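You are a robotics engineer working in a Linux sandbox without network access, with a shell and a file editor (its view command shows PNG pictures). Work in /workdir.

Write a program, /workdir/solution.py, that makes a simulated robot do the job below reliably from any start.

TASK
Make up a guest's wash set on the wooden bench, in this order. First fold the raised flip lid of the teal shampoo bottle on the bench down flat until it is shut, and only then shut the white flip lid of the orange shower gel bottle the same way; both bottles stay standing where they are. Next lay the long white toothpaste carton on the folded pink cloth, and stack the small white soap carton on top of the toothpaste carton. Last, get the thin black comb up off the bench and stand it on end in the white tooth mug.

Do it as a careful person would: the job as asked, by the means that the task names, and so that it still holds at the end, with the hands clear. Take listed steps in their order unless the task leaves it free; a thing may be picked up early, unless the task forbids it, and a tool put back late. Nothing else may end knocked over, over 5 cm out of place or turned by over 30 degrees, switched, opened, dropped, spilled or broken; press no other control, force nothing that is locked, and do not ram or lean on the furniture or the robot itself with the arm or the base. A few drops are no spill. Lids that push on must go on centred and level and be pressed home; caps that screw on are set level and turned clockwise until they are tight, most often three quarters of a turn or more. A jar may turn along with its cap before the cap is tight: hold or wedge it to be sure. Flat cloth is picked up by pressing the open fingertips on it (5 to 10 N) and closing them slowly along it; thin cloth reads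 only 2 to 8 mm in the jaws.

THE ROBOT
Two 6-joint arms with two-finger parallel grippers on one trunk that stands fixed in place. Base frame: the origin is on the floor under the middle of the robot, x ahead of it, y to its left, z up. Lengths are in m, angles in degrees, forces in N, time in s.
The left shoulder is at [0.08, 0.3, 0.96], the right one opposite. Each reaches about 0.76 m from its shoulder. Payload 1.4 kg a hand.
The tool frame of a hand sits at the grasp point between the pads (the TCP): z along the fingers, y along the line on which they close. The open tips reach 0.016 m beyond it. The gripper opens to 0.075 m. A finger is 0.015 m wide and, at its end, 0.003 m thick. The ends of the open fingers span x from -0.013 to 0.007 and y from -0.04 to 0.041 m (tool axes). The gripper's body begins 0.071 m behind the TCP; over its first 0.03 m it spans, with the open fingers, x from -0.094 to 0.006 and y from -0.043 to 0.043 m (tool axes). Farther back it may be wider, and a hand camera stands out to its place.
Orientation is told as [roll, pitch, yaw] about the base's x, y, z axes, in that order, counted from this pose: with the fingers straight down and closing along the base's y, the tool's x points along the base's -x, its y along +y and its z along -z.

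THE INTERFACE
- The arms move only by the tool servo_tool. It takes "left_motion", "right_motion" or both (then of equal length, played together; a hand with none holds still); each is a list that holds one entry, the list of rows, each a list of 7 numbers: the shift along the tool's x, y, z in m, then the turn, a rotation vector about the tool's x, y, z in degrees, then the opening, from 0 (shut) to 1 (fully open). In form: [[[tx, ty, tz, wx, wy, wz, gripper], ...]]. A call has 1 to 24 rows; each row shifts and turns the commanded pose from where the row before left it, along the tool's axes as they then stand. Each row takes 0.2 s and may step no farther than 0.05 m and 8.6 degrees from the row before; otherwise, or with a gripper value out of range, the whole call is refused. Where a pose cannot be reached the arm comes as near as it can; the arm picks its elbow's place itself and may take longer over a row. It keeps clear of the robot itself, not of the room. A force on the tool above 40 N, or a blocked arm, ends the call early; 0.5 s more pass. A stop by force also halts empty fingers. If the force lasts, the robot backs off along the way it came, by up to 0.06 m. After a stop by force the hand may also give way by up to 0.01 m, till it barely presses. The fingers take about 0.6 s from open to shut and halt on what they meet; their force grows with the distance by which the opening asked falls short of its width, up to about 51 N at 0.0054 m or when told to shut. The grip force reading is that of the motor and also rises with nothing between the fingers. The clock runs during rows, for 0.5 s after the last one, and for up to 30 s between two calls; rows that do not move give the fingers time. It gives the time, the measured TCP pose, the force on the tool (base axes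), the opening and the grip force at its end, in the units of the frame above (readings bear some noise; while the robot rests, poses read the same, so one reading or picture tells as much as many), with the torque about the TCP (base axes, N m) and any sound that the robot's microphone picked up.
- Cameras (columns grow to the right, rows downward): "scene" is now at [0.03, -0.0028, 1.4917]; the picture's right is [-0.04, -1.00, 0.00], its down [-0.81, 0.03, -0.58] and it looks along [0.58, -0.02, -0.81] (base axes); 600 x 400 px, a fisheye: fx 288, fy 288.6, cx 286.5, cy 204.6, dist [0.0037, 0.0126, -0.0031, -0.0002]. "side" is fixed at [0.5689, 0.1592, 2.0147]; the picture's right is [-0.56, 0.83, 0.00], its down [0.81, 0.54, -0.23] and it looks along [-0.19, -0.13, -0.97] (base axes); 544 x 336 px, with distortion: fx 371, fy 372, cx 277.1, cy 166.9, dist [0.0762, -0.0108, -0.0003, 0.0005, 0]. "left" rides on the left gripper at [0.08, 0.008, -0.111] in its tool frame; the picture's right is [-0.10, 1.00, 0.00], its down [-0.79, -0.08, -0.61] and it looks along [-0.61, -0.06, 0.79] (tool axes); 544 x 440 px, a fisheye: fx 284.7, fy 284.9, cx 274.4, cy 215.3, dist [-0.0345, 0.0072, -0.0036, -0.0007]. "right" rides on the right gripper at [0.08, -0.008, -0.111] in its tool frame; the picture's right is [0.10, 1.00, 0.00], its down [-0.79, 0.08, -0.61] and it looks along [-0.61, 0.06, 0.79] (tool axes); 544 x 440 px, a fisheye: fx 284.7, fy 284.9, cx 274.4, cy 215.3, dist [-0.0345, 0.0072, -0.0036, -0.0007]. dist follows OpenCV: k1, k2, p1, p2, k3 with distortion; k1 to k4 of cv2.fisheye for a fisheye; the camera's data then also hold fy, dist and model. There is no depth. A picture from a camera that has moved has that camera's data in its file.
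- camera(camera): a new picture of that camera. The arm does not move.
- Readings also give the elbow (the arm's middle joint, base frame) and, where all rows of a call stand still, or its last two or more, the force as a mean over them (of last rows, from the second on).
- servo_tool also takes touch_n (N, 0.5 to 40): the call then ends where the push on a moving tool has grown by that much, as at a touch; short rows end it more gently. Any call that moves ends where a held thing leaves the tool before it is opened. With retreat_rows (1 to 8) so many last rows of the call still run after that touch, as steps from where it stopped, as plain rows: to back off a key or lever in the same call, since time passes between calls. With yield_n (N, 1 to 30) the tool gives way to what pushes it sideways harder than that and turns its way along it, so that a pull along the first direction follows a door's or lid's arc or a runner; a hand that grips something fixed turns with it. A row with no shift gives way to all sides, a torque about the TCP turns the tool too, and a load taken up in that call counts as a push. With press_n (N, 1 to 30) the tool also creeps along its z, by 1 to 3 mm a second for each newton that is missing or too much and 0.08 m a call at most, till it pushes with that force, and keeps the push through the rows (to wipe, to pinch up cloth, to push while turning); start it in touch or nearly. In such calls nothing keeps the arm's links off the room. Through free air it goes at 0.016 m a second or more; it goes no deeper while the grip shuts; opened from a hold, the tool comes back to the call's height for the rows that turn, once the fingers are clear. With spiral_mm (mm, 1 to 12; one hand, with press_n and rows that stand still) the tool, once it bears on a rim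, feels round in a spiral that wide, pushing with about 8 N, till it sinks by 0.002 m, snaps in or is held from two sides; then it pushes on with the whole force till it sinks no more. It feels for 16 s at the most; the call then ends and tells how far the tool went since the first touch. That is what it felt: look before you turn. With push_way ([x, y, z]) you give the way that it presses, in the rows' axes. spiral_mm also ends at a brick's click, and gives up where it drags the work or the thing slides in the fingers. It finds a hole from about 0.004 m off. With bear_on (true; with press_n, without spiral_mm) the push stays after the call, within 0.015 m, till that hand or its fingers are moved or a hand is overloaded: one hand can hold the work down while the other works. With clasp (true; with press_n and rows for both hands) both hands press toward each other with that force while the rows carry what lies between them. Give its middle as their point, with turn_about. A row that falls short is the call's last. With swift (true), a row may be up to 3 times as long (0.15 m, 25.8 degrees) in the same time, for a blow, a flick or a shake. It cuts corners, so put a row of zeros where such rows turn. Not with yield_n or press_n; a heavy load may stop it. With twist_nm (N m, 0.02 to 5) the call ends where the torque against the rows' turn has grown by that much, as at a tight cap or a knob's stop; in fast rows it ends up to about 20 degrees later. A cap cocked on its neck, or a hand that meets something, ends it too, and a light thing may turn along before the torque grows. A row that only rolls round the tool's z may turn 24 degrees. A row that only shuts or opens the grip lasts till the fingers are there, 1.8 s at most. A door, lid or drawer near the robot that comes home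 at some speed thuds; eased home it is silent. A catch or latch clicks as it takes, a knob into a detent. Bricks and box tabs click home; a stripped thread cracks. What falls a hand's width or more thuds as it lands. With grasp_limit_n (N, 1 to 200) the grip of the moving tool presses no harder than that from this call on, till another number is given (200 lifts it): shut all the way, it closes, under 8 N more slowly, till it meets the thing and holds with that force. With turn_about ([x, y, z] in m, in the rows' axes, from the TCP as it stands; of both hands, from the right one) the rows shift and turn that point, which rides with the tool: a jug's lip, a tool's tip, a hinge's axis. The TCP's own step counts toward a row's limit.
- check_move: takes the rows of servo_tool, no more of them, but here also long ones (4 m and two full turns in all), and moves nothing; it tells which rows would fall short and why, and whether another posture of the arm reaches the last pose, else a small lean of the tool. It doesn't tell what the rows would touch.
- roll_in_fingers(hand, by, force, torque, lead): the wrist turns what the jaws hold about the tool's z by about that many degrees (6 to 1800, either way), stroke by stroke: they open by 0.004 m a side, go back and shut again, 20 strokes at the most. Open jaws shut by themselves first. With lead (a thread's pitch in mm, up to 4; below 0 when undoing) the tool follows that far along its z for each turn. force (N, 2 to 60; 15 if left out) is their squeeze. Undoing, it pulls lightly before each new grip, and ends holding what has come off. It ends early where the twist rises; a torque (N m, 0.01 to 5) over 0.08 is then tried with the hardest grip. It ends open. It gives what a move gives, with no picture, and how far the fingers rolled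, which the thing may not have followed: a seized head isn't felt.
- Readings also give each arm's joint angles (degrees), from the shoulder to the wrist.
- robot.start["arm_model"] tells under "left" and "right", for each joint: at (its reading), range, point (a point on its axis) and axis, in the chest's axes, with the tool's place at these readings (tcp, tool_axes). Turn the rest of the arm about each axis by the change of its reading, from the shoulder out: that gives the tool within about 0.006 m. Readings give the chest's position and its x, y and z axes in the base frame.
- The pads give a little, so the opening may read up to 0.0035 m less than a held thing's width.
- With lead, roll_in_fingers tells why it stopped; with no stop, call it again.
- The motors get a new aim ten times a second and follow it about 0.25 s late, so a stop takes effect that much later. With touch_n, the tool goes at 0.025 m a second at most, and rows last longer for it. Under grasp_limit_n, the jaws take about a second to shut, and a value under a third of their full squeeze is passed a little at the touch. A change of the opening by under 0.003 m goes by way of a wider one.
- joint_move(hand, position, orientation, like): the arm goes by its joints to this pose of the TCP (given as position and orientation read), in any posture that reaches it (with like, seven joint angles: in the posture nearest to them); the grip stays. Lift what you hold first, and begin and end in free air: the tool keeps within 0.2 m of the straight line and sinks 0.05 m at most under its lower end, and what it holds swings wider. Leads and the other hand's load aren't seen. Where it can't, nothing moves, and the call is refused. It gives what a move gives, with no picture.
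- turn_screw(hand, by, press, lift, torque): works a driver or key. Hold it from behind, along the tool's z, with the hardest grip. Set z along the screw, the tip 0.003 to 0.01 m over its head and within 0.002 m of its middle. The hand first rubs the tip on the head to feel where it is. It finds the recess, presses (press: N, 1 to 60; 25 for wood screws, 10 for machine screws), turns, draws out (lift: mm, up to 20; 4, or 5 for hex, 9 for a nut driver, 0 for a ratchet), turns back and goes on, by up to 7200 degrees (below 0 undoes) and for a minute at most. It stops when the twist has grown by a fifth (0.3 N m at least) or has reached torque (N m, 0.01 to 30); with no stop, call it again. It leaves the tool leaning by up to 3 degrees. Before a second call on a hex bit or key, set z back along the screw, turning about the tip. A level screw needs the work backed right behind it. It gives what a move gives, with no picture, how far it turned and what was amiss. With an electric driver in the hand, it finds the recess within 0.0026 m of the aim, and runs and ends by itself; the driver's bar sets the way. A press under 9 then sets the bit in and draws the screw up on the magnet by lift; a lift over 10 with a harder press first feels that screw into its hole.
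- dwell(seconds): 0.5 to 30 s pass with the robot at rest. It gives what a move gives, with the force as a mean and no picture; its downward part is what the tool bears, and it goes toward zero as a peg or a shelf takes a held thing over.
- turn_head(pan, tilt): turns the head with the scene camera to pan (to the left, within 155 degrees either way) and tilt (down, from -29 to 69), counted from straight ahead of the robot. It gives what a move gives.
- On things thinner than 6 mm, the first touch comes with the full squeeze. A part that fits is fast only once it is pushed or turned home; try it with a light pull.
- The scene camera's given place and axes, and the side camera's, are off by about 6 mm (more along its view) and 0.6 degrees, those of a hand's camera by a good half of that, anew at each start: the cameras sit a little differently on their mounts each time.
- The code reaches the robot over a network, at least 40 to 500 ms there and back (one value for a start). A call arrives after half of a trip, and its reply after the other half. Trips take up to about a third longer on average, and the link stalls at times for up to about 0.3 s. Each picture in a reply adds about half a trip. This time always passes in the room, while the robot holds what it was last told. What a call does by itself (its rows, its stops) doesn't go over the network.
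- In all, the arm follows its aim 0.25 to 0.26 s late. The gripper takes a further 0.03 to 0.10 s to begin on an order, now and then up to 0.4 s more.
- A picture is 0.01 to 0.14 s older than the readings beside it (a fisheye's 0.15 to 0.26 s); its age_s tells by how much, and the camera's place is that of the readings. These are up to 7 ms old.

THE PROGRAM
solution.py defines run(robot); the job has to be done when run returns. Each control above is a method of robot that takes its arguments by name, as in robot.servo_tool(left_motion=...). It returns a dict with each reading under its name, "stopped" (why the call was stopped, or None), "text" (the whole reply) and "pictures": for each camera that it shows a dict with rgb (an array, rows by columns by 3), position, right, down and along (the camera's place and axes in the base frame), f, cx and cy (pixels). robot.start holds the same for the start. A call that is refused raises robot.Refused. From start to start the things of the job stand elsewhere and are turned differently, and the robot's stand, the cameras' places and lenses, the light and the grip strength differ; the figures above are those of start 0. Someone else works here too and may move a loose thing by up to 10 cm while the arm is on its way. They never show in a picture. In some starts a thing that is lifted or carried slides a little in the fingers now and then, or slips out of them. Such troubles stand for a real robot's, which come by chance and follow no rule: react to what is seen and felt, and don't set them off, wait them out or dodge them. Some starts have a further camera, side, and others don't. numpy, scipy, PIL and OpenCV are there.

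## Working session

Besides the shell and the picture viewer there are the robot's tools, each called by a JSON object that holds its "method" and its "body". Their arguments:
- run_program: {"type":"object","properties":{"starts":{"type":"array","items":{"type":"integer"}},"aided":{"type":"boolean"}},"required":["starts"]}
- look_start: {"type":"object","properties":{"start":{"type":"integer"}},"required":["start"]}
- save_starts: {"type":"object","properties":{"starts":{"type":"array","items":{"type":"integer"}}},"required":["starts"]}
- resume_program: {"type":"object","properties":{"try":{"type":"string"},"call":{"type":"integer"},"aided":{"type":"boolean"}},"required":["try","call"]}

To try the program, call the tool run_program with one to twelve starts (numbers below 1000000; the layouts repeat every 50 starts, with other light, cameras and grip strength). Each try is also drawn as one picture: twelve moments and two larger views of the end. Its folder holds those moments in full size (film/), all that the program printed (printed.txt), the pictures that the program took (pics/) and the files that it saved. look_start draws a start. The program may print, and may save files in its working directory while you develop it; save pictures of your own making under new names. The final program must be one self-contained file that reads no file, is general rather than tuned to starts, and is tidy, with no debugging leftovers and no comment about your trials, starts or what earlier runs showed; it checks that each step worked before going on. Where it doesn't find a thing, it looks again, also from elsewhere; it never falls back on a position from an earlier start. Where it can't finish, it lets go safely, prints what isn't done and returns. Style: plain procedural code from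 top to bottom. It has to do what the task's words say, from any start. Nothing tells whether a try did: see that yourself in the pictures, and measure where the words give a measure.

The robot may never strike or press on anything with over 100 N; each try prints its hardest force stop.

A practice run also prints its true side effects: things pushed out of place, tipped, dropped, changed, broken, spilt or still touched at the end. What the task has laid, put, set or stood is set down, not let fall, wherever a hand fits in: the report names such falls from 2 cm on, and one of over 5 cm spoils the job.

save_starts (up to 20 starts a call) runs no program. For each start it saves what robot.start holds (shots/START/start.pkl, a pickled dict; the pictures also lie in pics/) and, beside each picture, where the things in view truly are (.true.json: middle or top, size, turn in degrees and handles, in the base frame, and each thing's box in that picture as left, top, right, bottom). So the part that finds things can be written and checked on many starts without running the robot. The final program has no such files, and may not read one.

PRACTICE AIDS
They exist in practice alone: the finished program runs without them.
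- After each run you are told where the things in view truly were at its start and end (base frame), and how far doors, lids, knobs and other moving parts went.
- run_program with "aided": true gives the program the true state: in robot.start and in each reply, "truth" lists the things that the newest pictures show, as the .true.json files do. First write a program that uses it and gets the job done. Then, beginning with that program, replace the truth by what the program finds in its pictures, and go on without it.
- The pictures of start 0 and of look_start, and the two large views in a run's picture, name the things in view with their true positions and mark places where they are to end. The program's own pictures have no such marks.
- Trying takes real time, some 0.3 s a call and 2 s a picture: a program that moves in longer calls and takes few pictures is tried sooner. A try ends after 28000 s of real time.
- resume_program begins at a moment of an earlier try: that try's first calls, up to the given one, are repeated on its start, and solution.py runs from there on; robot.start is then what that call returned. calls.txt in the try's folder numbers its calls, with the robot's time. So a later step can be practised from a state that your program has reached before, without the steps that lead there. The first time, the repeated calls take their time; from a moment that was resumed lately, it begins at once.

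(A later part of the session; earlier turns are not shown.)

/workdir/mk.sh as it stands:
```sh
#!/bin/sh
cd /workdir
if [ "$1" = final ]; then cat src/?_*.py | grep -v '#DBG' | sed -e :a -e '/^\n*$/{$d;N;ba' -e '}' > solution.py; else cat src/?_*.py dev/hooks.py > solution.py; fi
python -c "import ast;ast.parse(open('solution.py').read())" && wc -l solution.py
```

{"method": "run_program", "body": {"starts": [76,77,78,80,81,82,83,84], "aided": true}}

```text
start 76: the program ran to its end; ended at 310 s after 147 calls; force stops 0; side effects: none; picture: runs/030_start76/film.png
truly, at the start (base frame, m): shampoo bottle flip lid middle [0.578, -0.15, 1.064], turned to 110.0 degrees (shut 0.0, open 150.0); shower gel bottle flip lid middle [0.58, -0.03, 1.044], turned to 110.0 degrees (shut 0.0, open 150.0); toothpaste box middle [0.626, 0.4, 0.869], turned 38.0 degrees; folded cleaning cloth middle [0.736, 0.179, 0.86], turned -3.0 degrees; soap box middle [0.515, 0.15, 0.867], turned 90.0 degrees; comb middle [0.513, -0.188, 0.852], turned 101.0 degrees; tooth mug middle [0.618, -0.306, 0.9], turned -103.0 degrees; shampoo bottle middle [0.61, -0.15, 0.947], turned 90.0 degrees; shower gel bottle middle [0.61, -0.03, 0.938], turned 90.0 degrees; sponge middle [0.82, -0.39, 0.866]; soap pump head middle [0.81, -0.16, 0.864], slid to -0.0 (shut 0.0, open 0.012); cleaning cupboard drawer middle [0.781, 0.44, 0.729], slid to 0.0 (shut 0.0, open 0.575)
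truly, at the end (base frame, m): shampoo bottle flip lid middle [0.61, -0.15, 1.05], turned to -0.0 degrees (shut 0.0, open 150.0); shower gel bottle flip lid middle [0.61, -0.03, 1.03], turned to -0.0 degrees (shut 0.0, open 150.0); toothpaste box middle [0.721, 0.181, 0.889], turned -23.0 degrees; folded cleaning cloth middle [0.736, 0.179, 0.86], turned -3.0 degrees; soap box middle [0.706, 0.187, 0.925], turned 167.0 degrees; comb middle [0.616, -0.305, 0.947], turned 33.0 degrees; tooth mug middle [0.618, -0.306, 0.9], turned -102.0 degrees; hand towel middle [-0.198, 0.782, 1.02], its own corners [[-0.342, 0.766, 0.868], [-0.057, 0.769, 0.871], [-0.061, 0.801, 0.898], [-0.338, 0.792, 0.9]], 7% lying open
truly, parts that move: shampoo bottle flip lid turns from 0 (shut) to 150 (open) degrees: 110 at the start, -0 to 110 on the way, -0 at the end; shower gel bottle flip lid turns from 0 (shut) to 150 (open) degrees: 110 at the start, -0 to 110 on the way, -0 at the end; soap pump head slides from 0 (shut) to 12 (open) mm: -0 at the start, -0 to -0 on the way, -0 at the end; cleaning cupboard drawer slides from 0 (shut) to 575 (open) mm: 0 at the start, 0 to 0 on the way, 0 at the end; left soap cupboard door turns from 0 (shut) to 108 (open) degrees: 0 at the start, 0 to 0 on the way, 0 at the end; pump sleeve turns from 0 (shut) to 360 (open) degrees: 0 at the start, 0 to 0 on the way, 0 at the end; right soap cupboard door turns from 0 (shut) to 108 (open) degrees: 0 at the start, 0 to 0 on the way, 0 at the end; top drawer chest drawer slides from 0 (shut) to 575 (open) mm: 0 at the start, 0 to 0 on the way, 0 at the end
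Trouble at 53 the toothpaste carton isn't where it was
The wash set is made up.

start 77: the program ran to its end; ended at 274 s after 134 calls; force stops 0; side effects: none; picture: runs/030_start77/film.png
truly, at the start (base frame, m): shampoo bottle flip lid middle [0.478, -0.15, 1.064], turned to 110.0 degrees (shut 0.0, open 150.0); shower gel bottle flip lid middle [0.48, -0.03, 1.044], turned to 110.0 degrees (shut 0.0, open 150.0); toothpaste box middle [0.485, 0.388, 0.869], turned 142.0 degrees; folded cleaning cloth middle [0.626, 0.176, 0.86], turned -78.0 degrees; soap box middle [0.423, 0.199, 0.867], turned 86.0 degrees; comb middle [0.416, -0.148, 0.852], turned -84.0 degrees; tooth mug middle [0.635, -0.22, 0.9], turned -134.0 degrees; shampoo bottle middle [0.51, -0.15, 0.947], turned 90.0 degrees; shower gel bottle middle [0.51, -0.03, 0.938], turned 90.0 degrees; sponge middle [0.72, -0.39, 0.866]; soap pump head middle [0.71, -0.16, 0.864], slid to -0.0 (shut 0.0, open 0.012); cleaning cupboard drawer middle [0.681, 0.44, 0.729], slid to 0.0 (shut 0.0, open 0.575); soap pump middle [0.742, -0.091, 0.866], turned -30.0 degrees; top drawer chest drawer middle [0.681, -0.56, 0.728], slid to 0.0 (shut 0.0, open 0.575); soap refill bottle middle [0.81, 0.31, 0.951], turned -100.0 degrees; soap bottle middle [0.72, 0.03, 0.906], turned -90.0 degrees
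truly, at the end (base frame, m): shampoo bottle flip lid middle [0.51, -0.15, 1.05], turned to -0.0 degrees (shut 0.0, open 150.0); shower gel bottle flip lid middle [0.51, -0.03, 1.03], turned to -0.0 degrees (shut 0.0, open 150.0); toothpaste box middle [0.629, 0.174, 0.889], turned 162.0 degrees; folded cleaning cloth middle [0.626, 0.176, 0.86], turned -78.0 degrees; soap box middle [0.63, 0.173, 0.925], turned 162.0 degrees; comb middle [0.637, -0.217, 0.946], turned -158.0 degrees; tooth mug middle [0.635, -0.22, 0.9], turned -134.0 degrees
truly, parts that move: shampoo bottle flip lid turns from 0 (shut) to 150 (open) degrees: 110 at the start, -0 to 110 on the way, -0 at the end; shower gel bottle flip lid turns from 0 (shut) to 150 (open) degrees: 110 at the start, -0 to 110 on the way, -0 at the end; soap pump head slides from 0 (shut) to 12 (open) mm: -0 at the start, -0 to -0 on the way, -0 at the end; cleaning cupboard drawer slides from 0 (shut) to 575 (open) mm: 0 at the start, 0 to 0 on the way, 0 at the end; top drawer chest drawer slides from 0 (shut) to 575 (open) mm: 0 at the start, 0 to 0 on the way, 0 at the end; right soap cupboard door turns from 0 (shut) to 108 (open) degrees: 0 at the start, 0 to 0 on the way, 0 at the end; left soap cupboard door turns from 0 (shut) to 108 (open) degrees: 0 at the start, 0 to 0 on the way, 0 at the end
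The wash set is made up.

start 78: the program ran to its end; ended at 320 s after 160 calls; force stops 0; side effects: none; picture: runs/030_start78/film.png
truly, at the start (base frame, m): shampoo bottle flip lid middle [0.578, -0.15, 1.064], turned to 110.0 degrees (shut 0.0, open 150.0); shower gel bottle flip lid middle [0.58, -0.03, 1.044], turned to 110.0 degrees (shut 0.0, open 150.0); toothpaste box middle [0.662, 0.419, 0.869], turned -111.0 degrees; folded cleaning cloth middle [0.67, 0.168, 0.86], turned -163.0 degrees; soap box middle [0.515, 0.15, 0.867], turned 90.0 degrees; comb middle [0.53, -0.104, 0.852], turned 91.0 degrees; tooth mug middle [0.568, -0.333, 0.9], turned 8.0 degrees; shampoo bottle middle [0.61, -0.15, 0.947], turned 90.0 degrees; shower gel bottle middle [0.61, -0.03, 0.938], turned 90.0 degrees; sponge middle [0.82, -0.39, 0.866]; cleaning cupboard drawer middle [0.781, 0.44, 0.729], slid to 0.0 (shut 0.0, open 0.575); soap pump head middle [0.81, -0.16, 0.864], slid to -0.0 (shut 0.0, open 0.012)
truly, at the end (base frame, m): shampoo bottle flip lid middle [0.61, -0.15, 1.05], turned to -0.0 degrees (shut 0.0, open 150.0); shower gel bottle flip lid middle [0.61, -0.03, 1.03], turned to -0.0 degrees (shut 0.0, open 150.0); toothpaste box middle [0.674, 0.166, 0.889], turned 148.0 degrees; folded cleaning cloth middle [0.67, 0.168, 0.86], turned -163.0 degrees; soap box middle [0.675, 0.166, 0.925], turned 157.0 degrees; comb middle [0.566, -0.319, 0.941], turned -68.0 degrees; tooth mug middle [0.573, -0.335, 0.9], turned 8.0 degrees; hand towel middle [-0.198, 0.782, 1.02], its own corners [[-0.342, 0.766, 0.868], [-0.057, 0.769, 0.871], [-0.061, 0.801, 0.898], [-0.338, 0.792, 0.9]], 7% lying open
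truly, parts that move: shampoo bottle flip lid turns from 0 (shut) to 150 (open) degrees: 110 at the start, -0 to 110 on the way, -0 at the end; shower gel bottle flip lid turns from 0 (shut) to 150 (open) degrees: 110 at the start, -0 to 110 on the way, -0 at the end; cleaning cupboard drawer slides from 0 (shut) to 575 (open) mm: 0 at the start, 0 to 0 on the way, 0 at the end; soap pump head slides from 0 (shut) to 12 (open) mm: -0 at the start, -0 to -0 on the way, -0 at the end; pump sleeve turns from 0 (shut) to 360 (open) degrees: -0 at the start, -0 to -0 on the way, -0 at the end; left soap cupboard door turns from 0 (shut) to 108 (open) degrees: 0 at the start, 0 to 0 on the way, 0 at the end; right soap cupboard door turns from 0 (shut) to 108 (open) degrees: 0 at the start, 0 to 0 on the way, 0 at the end
The wash set is made up.

start 80: the program ran to its end; ended at 285 s after 150 calls; force stops 0; side effects: none; picture: runs/030_start80/film.png
truly, at the start (base frame, m): shampoo bottle flip lid middle [0.478, -0.15, 1.064], turned to 110.0 degrees (shut 0.0, open 150.0); shower gel bottle flip lid middle [0.48, -0.03, 1.044], turned to 110.0 degrees (shut 0.0, open 150.0); toothpaste box middle [0.558, 0.414, 0.869], turned -106.0 degrees; folded cleaning cloth middle [0.565, 0.145, 0.86], turned -162.0 degrees; soap box middle [0.415, 0.15, 0.867], turned 90.0 degrees; comb middle [0.402, -0.063, 0.852], turned -96.0 degrees; tooth mug middle [0.611, -0.275, 0.9], turned -47.0 degrees; shampoo bottle middle [0.51, -0.15, 0.947], turned 90.0 degrees; shower gel bottle middle [0.51, -0.03, 0.938], turned 90.0 degrees; sponge middle [0.72, -0.39, 0.866]; soap pump head middle [0.71, -0.16, 0.864], slid to -0.0 (shut 0.0, open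 0.012); cleaning cupboard drawer middle [0.681, 0.44, 0.729], slid to 0.0 (shut 0.0, open 0.575); soap pump middle [0.742, -0.091, 0.866], turned -30.0 degrees; soap refill bottle middle [0.81, 0.31, 0.951], turned -100.0 degrees; top drawer chest drawer middle [0.681, -0.56, 0.728], slid to 0.0 (shut 0.0, open 0.575); soap bottle middle [0.72, 0.03, 0.906], turned -90.0 degrees
truly, at the end (base frame, m): shampoo bottle flip lid middle [0.51, -0.15, 1.05], turned to -0.0 degrees (shut 0.0, open 150.0); shower gel bottle flip lid middle [0.51, -0.03, 1.03], turned to -0.0 degrees (shut 0.0, open 150.0); toothpaste box middle [0.565, 0.142, 0.889], turned 158.0 degrees; folded cleaning cloth middle [0.565, 0.145, 0.86], turned -162.0 degrees; soap box middle [0.567, 0.142, 0.925], turned 158.0 degrees; comb middle [0.611, -0.273, 0.946], turned -180.0 degrees; tooth mug middle [0.611, -0.275, 0.9], turned -47.0 degrees
truly, parts that move: shampoo bottle flip lid turns from 0 (shut) to 150 (open) degrees: 110 at the start, -0 to 110 on the way, -0 at the end; shower gel bottle flip lid turns from 0 (shut) to 150 (open) degrees: 110 at the start, -0 to 110 on the way, -0 at the end; soap pump head slides from 0 (shut) to 12 (open) mm: -0 at the start, -0 to -0 on the way, -0 at the end; cleaning cupboard drawer slides from 0 (shut) to 575 (open) mm: 0 at the start, 0 to 0 on the way, 0 at the end; top drawer chest drawer slides from 0 (shut) to 575 (open) mm: 0 at the start, 0 to 0 on the way, 0 at the end; right soap cupboard door turns from 0 (shut) to 108 (open) degrees: 0 at the start, 0 to 0 on the way, 0 at the end; left soap cupboard door turns from 0 (shut) to 108 (open) degrees: 0 at the start, 0 to 0 on the way, 0 at the end
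Trouble at 52 the toothpaste carton isn't where it was
The wash set is made up.

start 81: the program ran to its end; ended at 413 s after 165 calls; force stops 0; side effects: none; picture: runs/030_start81/film.png
truly, at the start (base frame, m): shampoo bottle flip lid middle [0.478, -0.15, 1.064], turned to 110.0 degrees (shut 0.0, open 150.0); shower gel bottle flip lid middle [0.48, -0.03, 1.044], turned to 110.0 degrees (shut 0.0, open 150.0); toothpaste box middle [0.458, 0.447, 0.869], turned 88.0 degrees; folded cleaning cloth middle [0.55, 0.17, 0.86], turned 90.0 degrees; soap box middle [0.415, 0.15, 0.867], turned 90.0 degrees; comb middle [0.432, -0.068, 0.852], turned 98.0 degrees; tooth mug middle [0.617, -0.164, 0.9], turned 118.0 degrees; shampoo bottle middle [0.51, -0.15, 0.947], turned 90.0 degrees; shower gel bottle middle [0.51, -0.03, 0.938], turned 90.0 degrees; sponge middle [0.72, -0.39, 0.866]; soap pump head middle [0.71, -0.16, 0.864], slid to -0.0 (shut 0.0, open 0.012); cleaning cupboard drawer middle [0.681, 0.44, 0.729], slid to 0.0 (shut 0.0, open 0.575); soap pump middle [0.742, -0.091, 0.866], turned -30.0 degrees; top drawer chest drawer middle [0.681, -0.56, 0.728], slid to 0.0 (shut 0.0, open 0.575); soap refill bottle middle [0.81, 0.31, 0.951], turned -100.0 degrees; soap bottle middle [0.72, 0.03, 0.906], turned -90.0 degrees
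truly, at the end (base frame, m): shampoo bottle flip lid middle [0.51, -0.15, 1.05], turned to -0.0 degrees (shut 0.0, open 150.0); shower gel bottle flip lid middle [0.51, -0.03, 1.03], turned to -0.0 degrees (shut 0.0, open 150.0); toothpaste box middle [0.544, 0.17, 0.889], turned -40.0 degrees; folded cleaning cloth middle [0.55, 0.17, 0.86], turned 90.0 degrees; soap box middle [0.545, 0.171, 0.925], turned 141.0 degrees; comb middle [0.628, -0.149, 0.941], turned 54.0 degrees; tooth mug middle [0.617, -0.164, 0.9], turned 118.0 degrees
truly, parts that move: shampoo bottle flip lid turns from 0 (shut) to 150 (open) degrees: 110 at the start, -0 to 110 on the way, -0 at the end; shower gel bottle flip lid turns from 0 (shut) to 150 (open) degrees: 110 at the start, -0 to 110 on the way, -0 at the end; soap pump head slides from 0 (shut) to 12 (open) mm: -0 at the start, -0 to -0 on the way, -0 at the end; cleaning cupboard drawer slides from 0 (shut) to 575 (open) mm: 0 at the start, 0 to 0 on the way, 0 at the end; top drawer chest drawer slides from 0 (shut) to 575 (open) mm: 0 at the start, 0 to 0 on the way, 0 at the end; right soap cupboard door turns from 0 (shut) to 108 (open) degrees: 0 at the start, 0 to 0 on the way, 0 at the end; left soap cupboard door turns from 0 (shut) to 108 (open) degrees: 0 at the start, 0 to 0 on the way, 0 at the end
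The wash set is made up.

start 82: the program ran to its end; ended at 328 s after 169 calls; force stops 0; side effects: none; picture: runs/030_start82/film.png
truly, at the start (base frame, m): shampoo bottle flip lid middle [0.478, -0.15, 1.064], turned to 110.0 degrees (shut 0.0, open 150.0); shower gel bottle flip lid middle [0.48, -0.03, 1.044], turned to 110.0 degrees (shut 0.0, open 150.0); toothpaste box middle [0.579, 0.336, 0.869], turned -12.0 degrees; folded cleaning cloth middle [0.561, 0.158, 0.86], turned -7.0 degrees; soap box middle [0.415, 0.15, 0.867], turned 90.0 degrees; comb middle [0.42, -0.07, 0.852], turned 90.0 degrees; tooth mug middle [0.626, -0.234, 0.9], turned -175.0 degrees; shampoo bottle middle [0.51, -0.15, 0.947], turned 90.0 degrees; shower gel bottle middle [0.51, -0.03, 0.938], turned 90.0 degrees; sponge middle [0.72, -0.39, 0.866]; soap pump head middle [0.71, -0.16, 0.864], slid to -0.0 (shut 0.0, open 0.012); cleaning cupboard drawer middle [0.681, 0.44, 0.729], slid to 0.0 (shut 0.0, open 0.575); soap pump middle [0.742, -0.091, 0.866], turned -30.0 degrees; soap refill bottle middle [0.81, 0.31, 0.951], turned -100.0 degrees; top drawer chest drawer middle [0.681, -0.56, 0.728], slid to 0.0 (shut 0.0, open 0.575); soap bottle middle [0.72, 0.03, 0.906], turned -90.0 degrees
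truly, at the end (base frame, m): shampoo bottle flip lid middle [0.51, -0.15, 1.05], turned to -0.0 degrees (shut 0.0, open 150.0); shower gel bottle flip lid middle [0.51, -0.03, 1.03], turned to -0.0 degrees (shut 0.0, open 150.0); toothpaste box middle [0.563, 0.157, 0.889], turned -26.0 degrees; folded cleaning cloth middle [0.562, 0.158, 0.86], turned -7.0 degrees; soap box middle [0.565, 0.156, 0.925], turned 155.0 degrees; comb middle [0.63, -0.23, 0.946], turned 10.0 degrees; tooth mug middle [0.626, -0.234, 0.9], turned -175.0 degrees
truly, parts that move: shampoo bottle flip lid turns from 0 (shut) to 150 (open) degrees: 110 at the start, -0 to 110 on the way, -0 at the end; shower gel bottle flip lid turns from 0 (shut) to 150 (open) degrees: 110 at the start, -0 to 110 on the way, -0 at the end; soap pump head slides from 0 (shut) to 12 (open) mm: -0 at the start, -0 to -0 on the way, -0 at the end; cleaning cupboard drawer slides from 0 (shut) to 575 (open) mm: 0 at the start, 0 to 0 on the way, 0 at the end; top drawer chest drawer slides from 0 (shut) to 575 (open) mm: 0 at the start, 0 to 0 on the way, 0 at the end; right soap cupboard door turns from 0 (shut) to 108 (open) degrees: 0 at the start, 0 to 0 on the way, 0 at the end; pump sleeve turns from 0 (shut) to 360 (open) degrees: -0 at the start, -0 to -0 on the way, -0 at the end; left soap cupboard door turns from 0 (shut) to 108 (open) degrees: 0 at the start, 0 to 0 on the way, 0 at the end
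Trouble at 75 stopped in row 9 (left hand): the held thing left the tool; the commanded pose is now the measured one
The wash set is made up.

start 83: the program ran to its end; ended at 310 s after 135 calls; force stops 0; side effects: none; picture: runs/030_start83/film.png
truly, at the start (base frame, m): shampoo bottle flip lid middle [0.578, -0.15, 1.064], turned to 110.0 degrees (shut 0.0, open 150.0); shower gel bottle flip lid middle [0.58, -0.03, 1.044], turned to 110.0 degrees (shut 0.0, open 150.0); toothpaste box middle [0.597, 0.355, 0.869], turned 26.0 degrees; folded cleaning cloth middle [0.686, 0.176, 0.86], turned 114.0 degrees; soap box middle [0.515, 0.15, 0.867], turned 90.0 degrees; comb middle [0.541, -0.049, 0.852], turned -99.0 degrees; tooth mug middle [0.509, -0.323, 0.9], turned 87.0 degrees; shampoo bottle middle [0.61, -0.15, 0.947], turned 90.0 degrees; shower gel bottle middle [0.61, -0.03, 0.938], turned 90.0 degrees; cleaning cupboard drawer middle [0.781, 0.44, 0.729], slid to 0.0 (shut 0.0, open 0.575)
truly, at the end (base frame, m): shampoo bottle flip lid middle [0.61, -0.15, 1.05], turned to -0.0 degrees (shut 0.0, open 150.0); shower gel bottle flip lid middle [0.61, -0.03, 1.03], turned to -0.0 degrees (shut 0.0, open 150.0); toothpaste box middle [0.686, 0.175, 0.889], turned -27.0 degrees; folded cleaning cloth middle [0.686, 0.176, 0.86], turned 114.0 degrees; soap box middle [0.676, 0.178, 0.925], turned 163.0 degrees; comb middle [0.49, -0.323, 0.941], turned 180.0 degrees; tooth mug middle [0.509, -0.323, 0.9], turned 87.0 degrees; hand towel middle [-0.198, 0.782, 1.02], its own corners [[-0.342, 0.766, 0.868], [-0.057, 0.769, 0.871], [-0.061, 0.801, 0.898], [-0.338, 0.792, 0.9]], 7% lying open
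truly, parts that move: shampoo bottle flip lid turns from 0 (shut) to 150 (open) degrees: 110 at the start, -0 to 110 on the way, -0 at the end; shower gel bottle flip lid turns from 0 (shut) to 150 (open) degrees: 110 at the start, -0 to 110 on the way, -0 at the end; cleaning cupboard drawer slides from 0 (shut) to 575 (open) mm: 0 at the start, 0 to 0 on the way, 0 at the end; soap pump head slides from 0 (shut) to 12 (open) mm: -0 at the start, -0 to -0 on the way, -0 at the end; left soap cupboard door turns from 0 (shut) to 108 (open) degrees: 0 at the start, 0 to 0 on the way, 0 at the end; right soap cupboard door turns from 0 (shut) to 108 (open) degrees: 0 at the start, 0 to 0 on the way, 0 at the end
The wash set is made up.

start 84: the program ran to its end; ended at 319 s after 184 calls; force stops 0; side effects: none; picture: runs/030_start84/film.png
truly, at the start (base frame, m): shampoo bottle flip lid middle [0.478, -0.1, 1.064], turned to 110.0 degrees (shut 0.0, open 150.0); shower gel bottle flip lid middle [0.48, 0.02, 1.044], turned to 110.0 degrees (shut 0.0, open 150.0); toothpaste box middle [0.455, 0.429, 0.869], turned -138.0 degrees; folded cleaning cloth middle [0.55, 0.22, 0.86], turned 90.0 degrees; soap box middle [0.402, 0.243, 0.867], turned -89.0 degrees; comb middle [0.425, -0.056, 0.852], turned -87.0 degrees; tooth mug middle [0.564, -0.325, 0.9], turned -15.0 degrees; shampoo bottle middle [0.51, -0.1, 0.947], turned 90.0 degrees; sponge middle [0.72, -0.34, 0.866]; shower gel bottle middle [0.51, 0.02, 0.938], turned 90.0 degrees; soap pump head middle [0.71, -0.11, 0.864], slid to -0.0 (shut 0.0, open 0.012); top drawer chest drawer middle [0.681, -0.51, 0.728], slid to 0.0 (shut 0.0, open 0.575); basin plug middle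 [0.71, -0.54, 0.863], turned 90.0 degrees; soap pump middle [0.742, -0.041, 0.866], turned -30.0 degrees; cleaning cupboard drawer middle [0.681, 0.49, 0.729], slid to 0.0 (shut 0.0, open 0.575)
truly, at the end (base frame, m): shampoo bottle flip lid middle [0.51, -0.1, 1.05], turned to -0.0 degrees (shut 0.0, open 150.0); shower gel bottle flip lid middle [0.51, 0.02, 1.03], turned to -0.0 degrees (shut 0.0, open 150.0); toothpaste box middle [0.55, 0.223, 0.889], turned 170.0 degrees; folded cleaning cloth middle [0.55, 0.22, 0.86], turned 90.0 degrees; soap box middle [0.552, 0.222, 0.925], turned 171.0 degrees; comb middle [0.55, -0.336, 0.941], turned -142.0 degrees; tooth mug middle [0.564, -0.325, 0.9], turned -14.0 degrees
truly, parts that move: shampoo bottle flip lid turns from 0 (shut) to 150 (open) degrees: 110 at the start, -0 to 110 on the way, -0 at the end; shower gel bottle flip lid turns from 0 (shut) to 150 (open) degrees: 110 at the start, -0 to 110 on the way, -0 at the end; soap pump head slides from 0 (shut) to 12 (open) mm: -0 at the start, -0 to -0 on the way, -0 at the end; top drawer chest drawer slides from 0 (shut) to 575 (open) mm: 0 at the start, 0 to 0 on the way, 0 at the end; cleaning cupboard drawer slides from 0 (shut) to 575 (open) mm: 0 at the start, 0 to 0 on the way, 0 at the end; right soap cupboard door turns from 0 (shut) to 108 (open) degrees: 0 at the start, 0 to 0 on the way, 0 at the end
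Trouble at 89 the soap carton isn't where it was
Trouble at 107 stopped in row 10 (left hand): the held thing left the tool; the commanded pose is now the measured one
The wash set is made up.
```

```bash
cd /workdir && cp -r src src_bak8 && ./mk.sh final && grep -n "truth\|open(\|pickle\|DBG\|dbg\|imwrite\|import " solution.py; grep -n "#" solution.py | grep -v -- "-----" ; python - <<'EOF'
import ast,re
s=open('/workdir/solution.py').read(); t=ast.parse(s)
names=[n.name for n in t.body if isinstance(n,ast.FunctionDef)]
for n in t.body:
    if isinstance(n,ast.Assign):
        for x in n.targets:
            names+=[e.id for e in ast.walk(x) if isinstance(e,ast.Name)]
print('unused:',[n for n in names if len(re.findall(r'\b%s\b'%n,s))<2])
EOF
tail -60 solution.py; grep -h "TROUBLE" runs/030_start*/out.txt
```

```text
1576 solution.py
7:import copy
8:import itertools
10:import cv2
11:import numpy as np
12:from scipy.sparse.csgraph import dijkstra
13:from scipy.spatial import ConvexHull
14:from scipy.spatial.transform import Rotation
175:# A thing's own frame lies in the middle of its foot. A bottle's hinge is on its -x side.
202:# All that the comb can take up over the mug's mouth, whichever way it leans.
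223:# A body has seven unknowns: its shift, its turn, and how much wider than its shape it looks.
224:# An arm has eighteen: for each joint a fixed error, a sag under weight, and play that changes as it moves.
234:# How unsure a pose is: shifts along and turns about the axes of the base, or of the hand that holds the thing.
402:# The colours that a thing shows at some heights above its foot.
587:    # A carton's side in deep shade takes on the tint of the wood.
851:        # Fingers that close askew near its end squeeze the comb out.
1234:# Where the fingertips go, as (forward, up) from the hinge. They meet the lid rising and well below its rim:
1235:# a level push at the rim jams the lid and tips the bottle.
unused: ['run']
            set_fingers(robot, hand, 0.0)
        if name and arms[hand]["gap"] > 0.02:
            places = spare_places(name, pose_of(name)[:3, 3])
            set_down(robot, hand, name, lambda: places)
        elif name:
            lose(name)
        if not parked(hand):
            if arms[hand]["opening"] == 0:
                set_fingers(robot, hand, FULL_GAP if name != COMB else OPEN_GAP[COMB])
            routes = np.stack([backed_off(tool(hand), 0.05), tool(hand) @ shift(z=-0.05), shift(z=0.03) @ tool(hand)])
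            index = easiest(hand, routes[:, None], np.arange(3.0), arms[hand]["gap"], least=-0.01)[1]
            if index is not None:
                glide(robot, hand, routes[index])
            park(robot, hand)


def give_up_hold(robot, hand):
    """Lower what is still held till something bears it, and let go."""
    start = tool(hand)
    bear_down(robot, hand, start, np.arange(0.005, start[Z, 3] - BENCH_TOP + 0.01, 0.005))
    let_go(robot, hand, held_by(hand))
    glide(robot, hand, backed_off(tool(hand), 0.05))


STEPS = (("shut the shampoo bottle's lid", shut_lid, SHAMPOO),
         ("shut the shower gel bottle's lid", shut_lid, GEL),
         ("lay the toothpaste carton on the cloth", lay_carton, PASTE),
         ("stack the soap carton on the toothpaste carton", lay_carton, SOAP),
         ("stand the comb in the mug", stand_comb, COMB),
         ("see that the cartons are still stacked", keep_in_place, SOAP))


def attempt(robot, action, *arguments):
    try:
        return action(robot, *arguments)
    except (RuntimeError, ValueError, robot.Refused) as trouble:
        print("Trouble:", trouble)
        return False


def persist(robot, tries, action, *arguments):
    for _ in range(tries):
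        if attempt(robot, action, *arguments):
            return True
        attempt(robot, clear_hands)
    return False


def run(robot):
    """Find the things, then take the steps in their order, each till it is seen to have worked."""
    begin(robot.start)
    find_bench(view_of("scene", robot.start["pictures"]["scene"]))
    persist(robot, 2, survey)
    for number, (_, action, name) in enumerate(STEPS):
        if not persist(robot, 10, action, name):
            for hand in filter(held_by, HANDS):
                attempt(robot, give_up_hold, hand)
            print("Not done:", "; ".join(text for text, _, _ in STEPS[number:]))
            return
    print("The wash set is made up.")
 53 TROUBLE the toothpaste carton isn't where it was ['lay_carton', 'transfer', 'pick_up']
 52 TROUBLE the toothpaste carton isn't where it was ['lay_carton', 'transfer', 'pick_up']
 75 TROUBLE stopped in row 9 (left hand): the held thing left the tool; the commanded pose is now the measured one ['lay_carton', 'transfer', 'set_down', 'travel', 'follow']
 89 TROUBLE the soap carton isn't where it was ['lay_carton', 'transfer', 'pick_up']
107 TROUBLE stopped in row 10 (left hand): the held thing left the tool; the commanded pose is now the measured one ['lay_carton', 'transfer', 'set_down', 'travel', 'follow']
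```

{"method": "run_program", "body": {"starts": [85,86]}}

```text
start 85: the program ran to its end; ended at 281 s after 136 calls; force stops 0; side effects: none; picture: runs/031_start85/film.png
truly, at the start (base frame, m): shampoo bottle flip lid middle [0.578, -0.15, 1.064], turned to 110.0 degrees (shut 0.0, open 150.0); shower gel bottle flip lid middle [0.58, -0.03, 1.044], turned to 110.0 degrees (shut 0.0, open 150.0); toothpaste box middle [0.588, 0.436, 0.869], turned 22.0 degrees; folded cleaning cloth middle [0.729, 0.212, 0.86], turned -113.0 degrees; soap box middle [0.542, 0.149, 0.867], turned -49.0 degrees; comb middle [0.52, -0.07, 0.852], turned 90.0 degrees; tooth mug middle [0.6, -0.335, 0.9], turned -86.0 degrees; shampoo bottle middle [0.61, -0.15, 0.947], turned 90.0 degrees; shower gel bottle middle [0.61, -0.03, 0.938], turned 90.0 degrees; sponge middle [0.82, -0.39, 0.866]; soap pump head middle [0.81, -0.16, 0.864], slid to -0.0 (shut 0.0, open 0.012); cleaning cupboard drawer middle [0.781, 0.44, 0.729], slid to 0.0 (shut 0.0, open 0.575)
truly, at the end (base frame, m): shampoo bottle flip lid middle [0.61, -0.15, 1.05], turned to -0.0 degrees (shut 0.0, open 150.0); shower gel bottle flip lid middle [0.61, -0.03, 1.03], turned to -0.0 degrees (shut 0.0, open 150.0); toothpaste box middle [0.725, 0.212, 0.889], turned -12.0 degrees; folded cleaning cloth middle [0.729, 0.212, 0.86], turned -113.0 degrees; soap box middle [0.718, 0.215, 0.925], turned -12.0 degrees; comb middle [0.607, -0.334, 0.946], turned 2.0 degrees; tooth mug middle [0.6, -0.335, 0.9], turned -86.0 degrees; hand towel middle [-0.198, 0.782, 1.02], its own corners [[-0.342, 0.766, 0.868], [-0.057, 0.769, 0.871], [-0.061, 0.801, 0.898], [-0.338, 0.792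, 0.9]], 7% lying open
truly, parts that move: shampoo bottle flip lid turns from 0 (shut) to 150 (open) degrees: 110 at the start, -0 to 110 on the way, -0 at the end; shower gel bottle flip lid turns from 0 (shut) to 150 (open) degrees: 110 at the start, -0 to 110 on the way, -0 at the end; soap pump head slides from 0 (shut) to 12 (open) mm: -0 at the start, -0 to -0 on the way, -0 at the end; cleaning cupboard drawer slides from 0 (shut) to 575 (open) mm: 0 at the start, 0 to 0 on the way, 0 at the end; left soap cupboard door turns from 0 (shut) to 108 (open) degrees: 0 at the start, 0 to 0 on the way, 0 at the end; right soap cupboard door turns from 0 (shut) to 108 (open) degrees: 0 at the start, 0 to 0 on the way, 0 at the end; top drawer chest drawer slides from 0 (shut) to 575 (open) mm: 0 at the start, 0 to 0 on the way, 0 at the end
The wash set is made up.

start 86: the program ran to its end; ended at 319 s after 151 calls; force stops 0; side effects: none; picture: runs/031_start86/film.png
truly, at the start (base frame, m): shampoo bottle flip lid middle [0.428, -0.15, 1.064], turned to 110.0 degrees (shut 0.0, open 150.0); shower gel bottle flip lid middle [0.43, -0.03, 1.044], turned to 110.0 degrees (shut 0.0, open 150.0); toothpaste box middle [0.437, 0.384, 0.869], turned 69.0 degrees; folded cleaning cloth middle [0.516, 0.154, 0.86], turned 3.0 degrees; soap box middle [0.365, 0.15, 0.867], turned 90.0 degrees; comb middle [0.391, -0.188, 0.852], turned 100.0 degrees; tooth mug middle [0.553, -0.183, 0.9], turned 24.0 degrees; shampoo bottle middle [0.46, -0.15, 0.947], turned 90.0 degrees; shower gel bottle middle [0.46, -0.03, 0.938], turned 90.0 degrees; sponge middle [0.67, -0.39, 0.866]; soap pump head middle [0.66, -0.16, 0.864], slid to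 -0.0 (shut 0.0, open 0.012); soap pump middle [0.692, -0.091, 0.866], turned -30.0 degrees; top drawer chest drawer middle [0.631, -0.56, 0.728], slid to 0.0 (shut 0.0, open 0.575); cleaning cupboard drawer middle [0.631, 0.44, 0.729], slid to 0.0 (shut 0.0, open 0.575); basin plug middle [0.66, -0.59, 0.863], turned 90.0 degrees; bar of soap middle [0.8, -0.4, 0.865], turned 165.0 degrees
truly, at the end (base frame, m): shampoo bottle flip lid middle [0.46, -0.15, 1.05], turned to -0.0 degrees (shut 0.0, open 150.0); shower gel bottle flip lid middle [0.46, -0.03, 1.03], turned to -0.0 degrees (shut 0.0, open 150.0); toothpaste box middle [0.516, 0.154, 0.889], turned -26.0 degrees; folded cleaning cloth middle [0.516, 0.154, 0.86], turned 3.0 degrees; soap box middle [0.517, 0.156, 0.925], turned 154.0 degrees; comb middle [0.542, -0.198, 0.941], turned 54.0 degrees; tooth mug middle [0.553, -0.183, 0.9], turned 24.0 degrees
truly, parts that move: shampoo bottle flip lid turns from 0 (shut) to 150 (open) degrees: 110 at the start, -0 to 110 on the way, -0 at the end; shower gel bottle flip lid turns from 0 (shut) to 150 (open) degrees: 110 at the start, -0 to 110 on the way, -0 at the end; soap pump head slides from 0 (shut) to 12 (open) mm: -0 at the start, -0 to -0 on the way, -0 at the end; top drawer chest drawer slides from 0 (shut) to 575 (open) mm: 0 at the start, 0 to 0 on the way, 0 at the end; cleaning cupboard drawer slides from 0 (shut) to 575 (open) mm: 0 at the start, 0 to 0 on the way, 0 at the end; left soap cupboard door turns from 0 (shut) to 108 (open) degrees: 0 at the start, 0 to 0 on the way, 0 at the end; right soap cupboard door turns from 0 (shut) to 108 (open) degrees: 0 at the start, 0 to 0 on the way, 0 at the end
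The wash set is made up.
```

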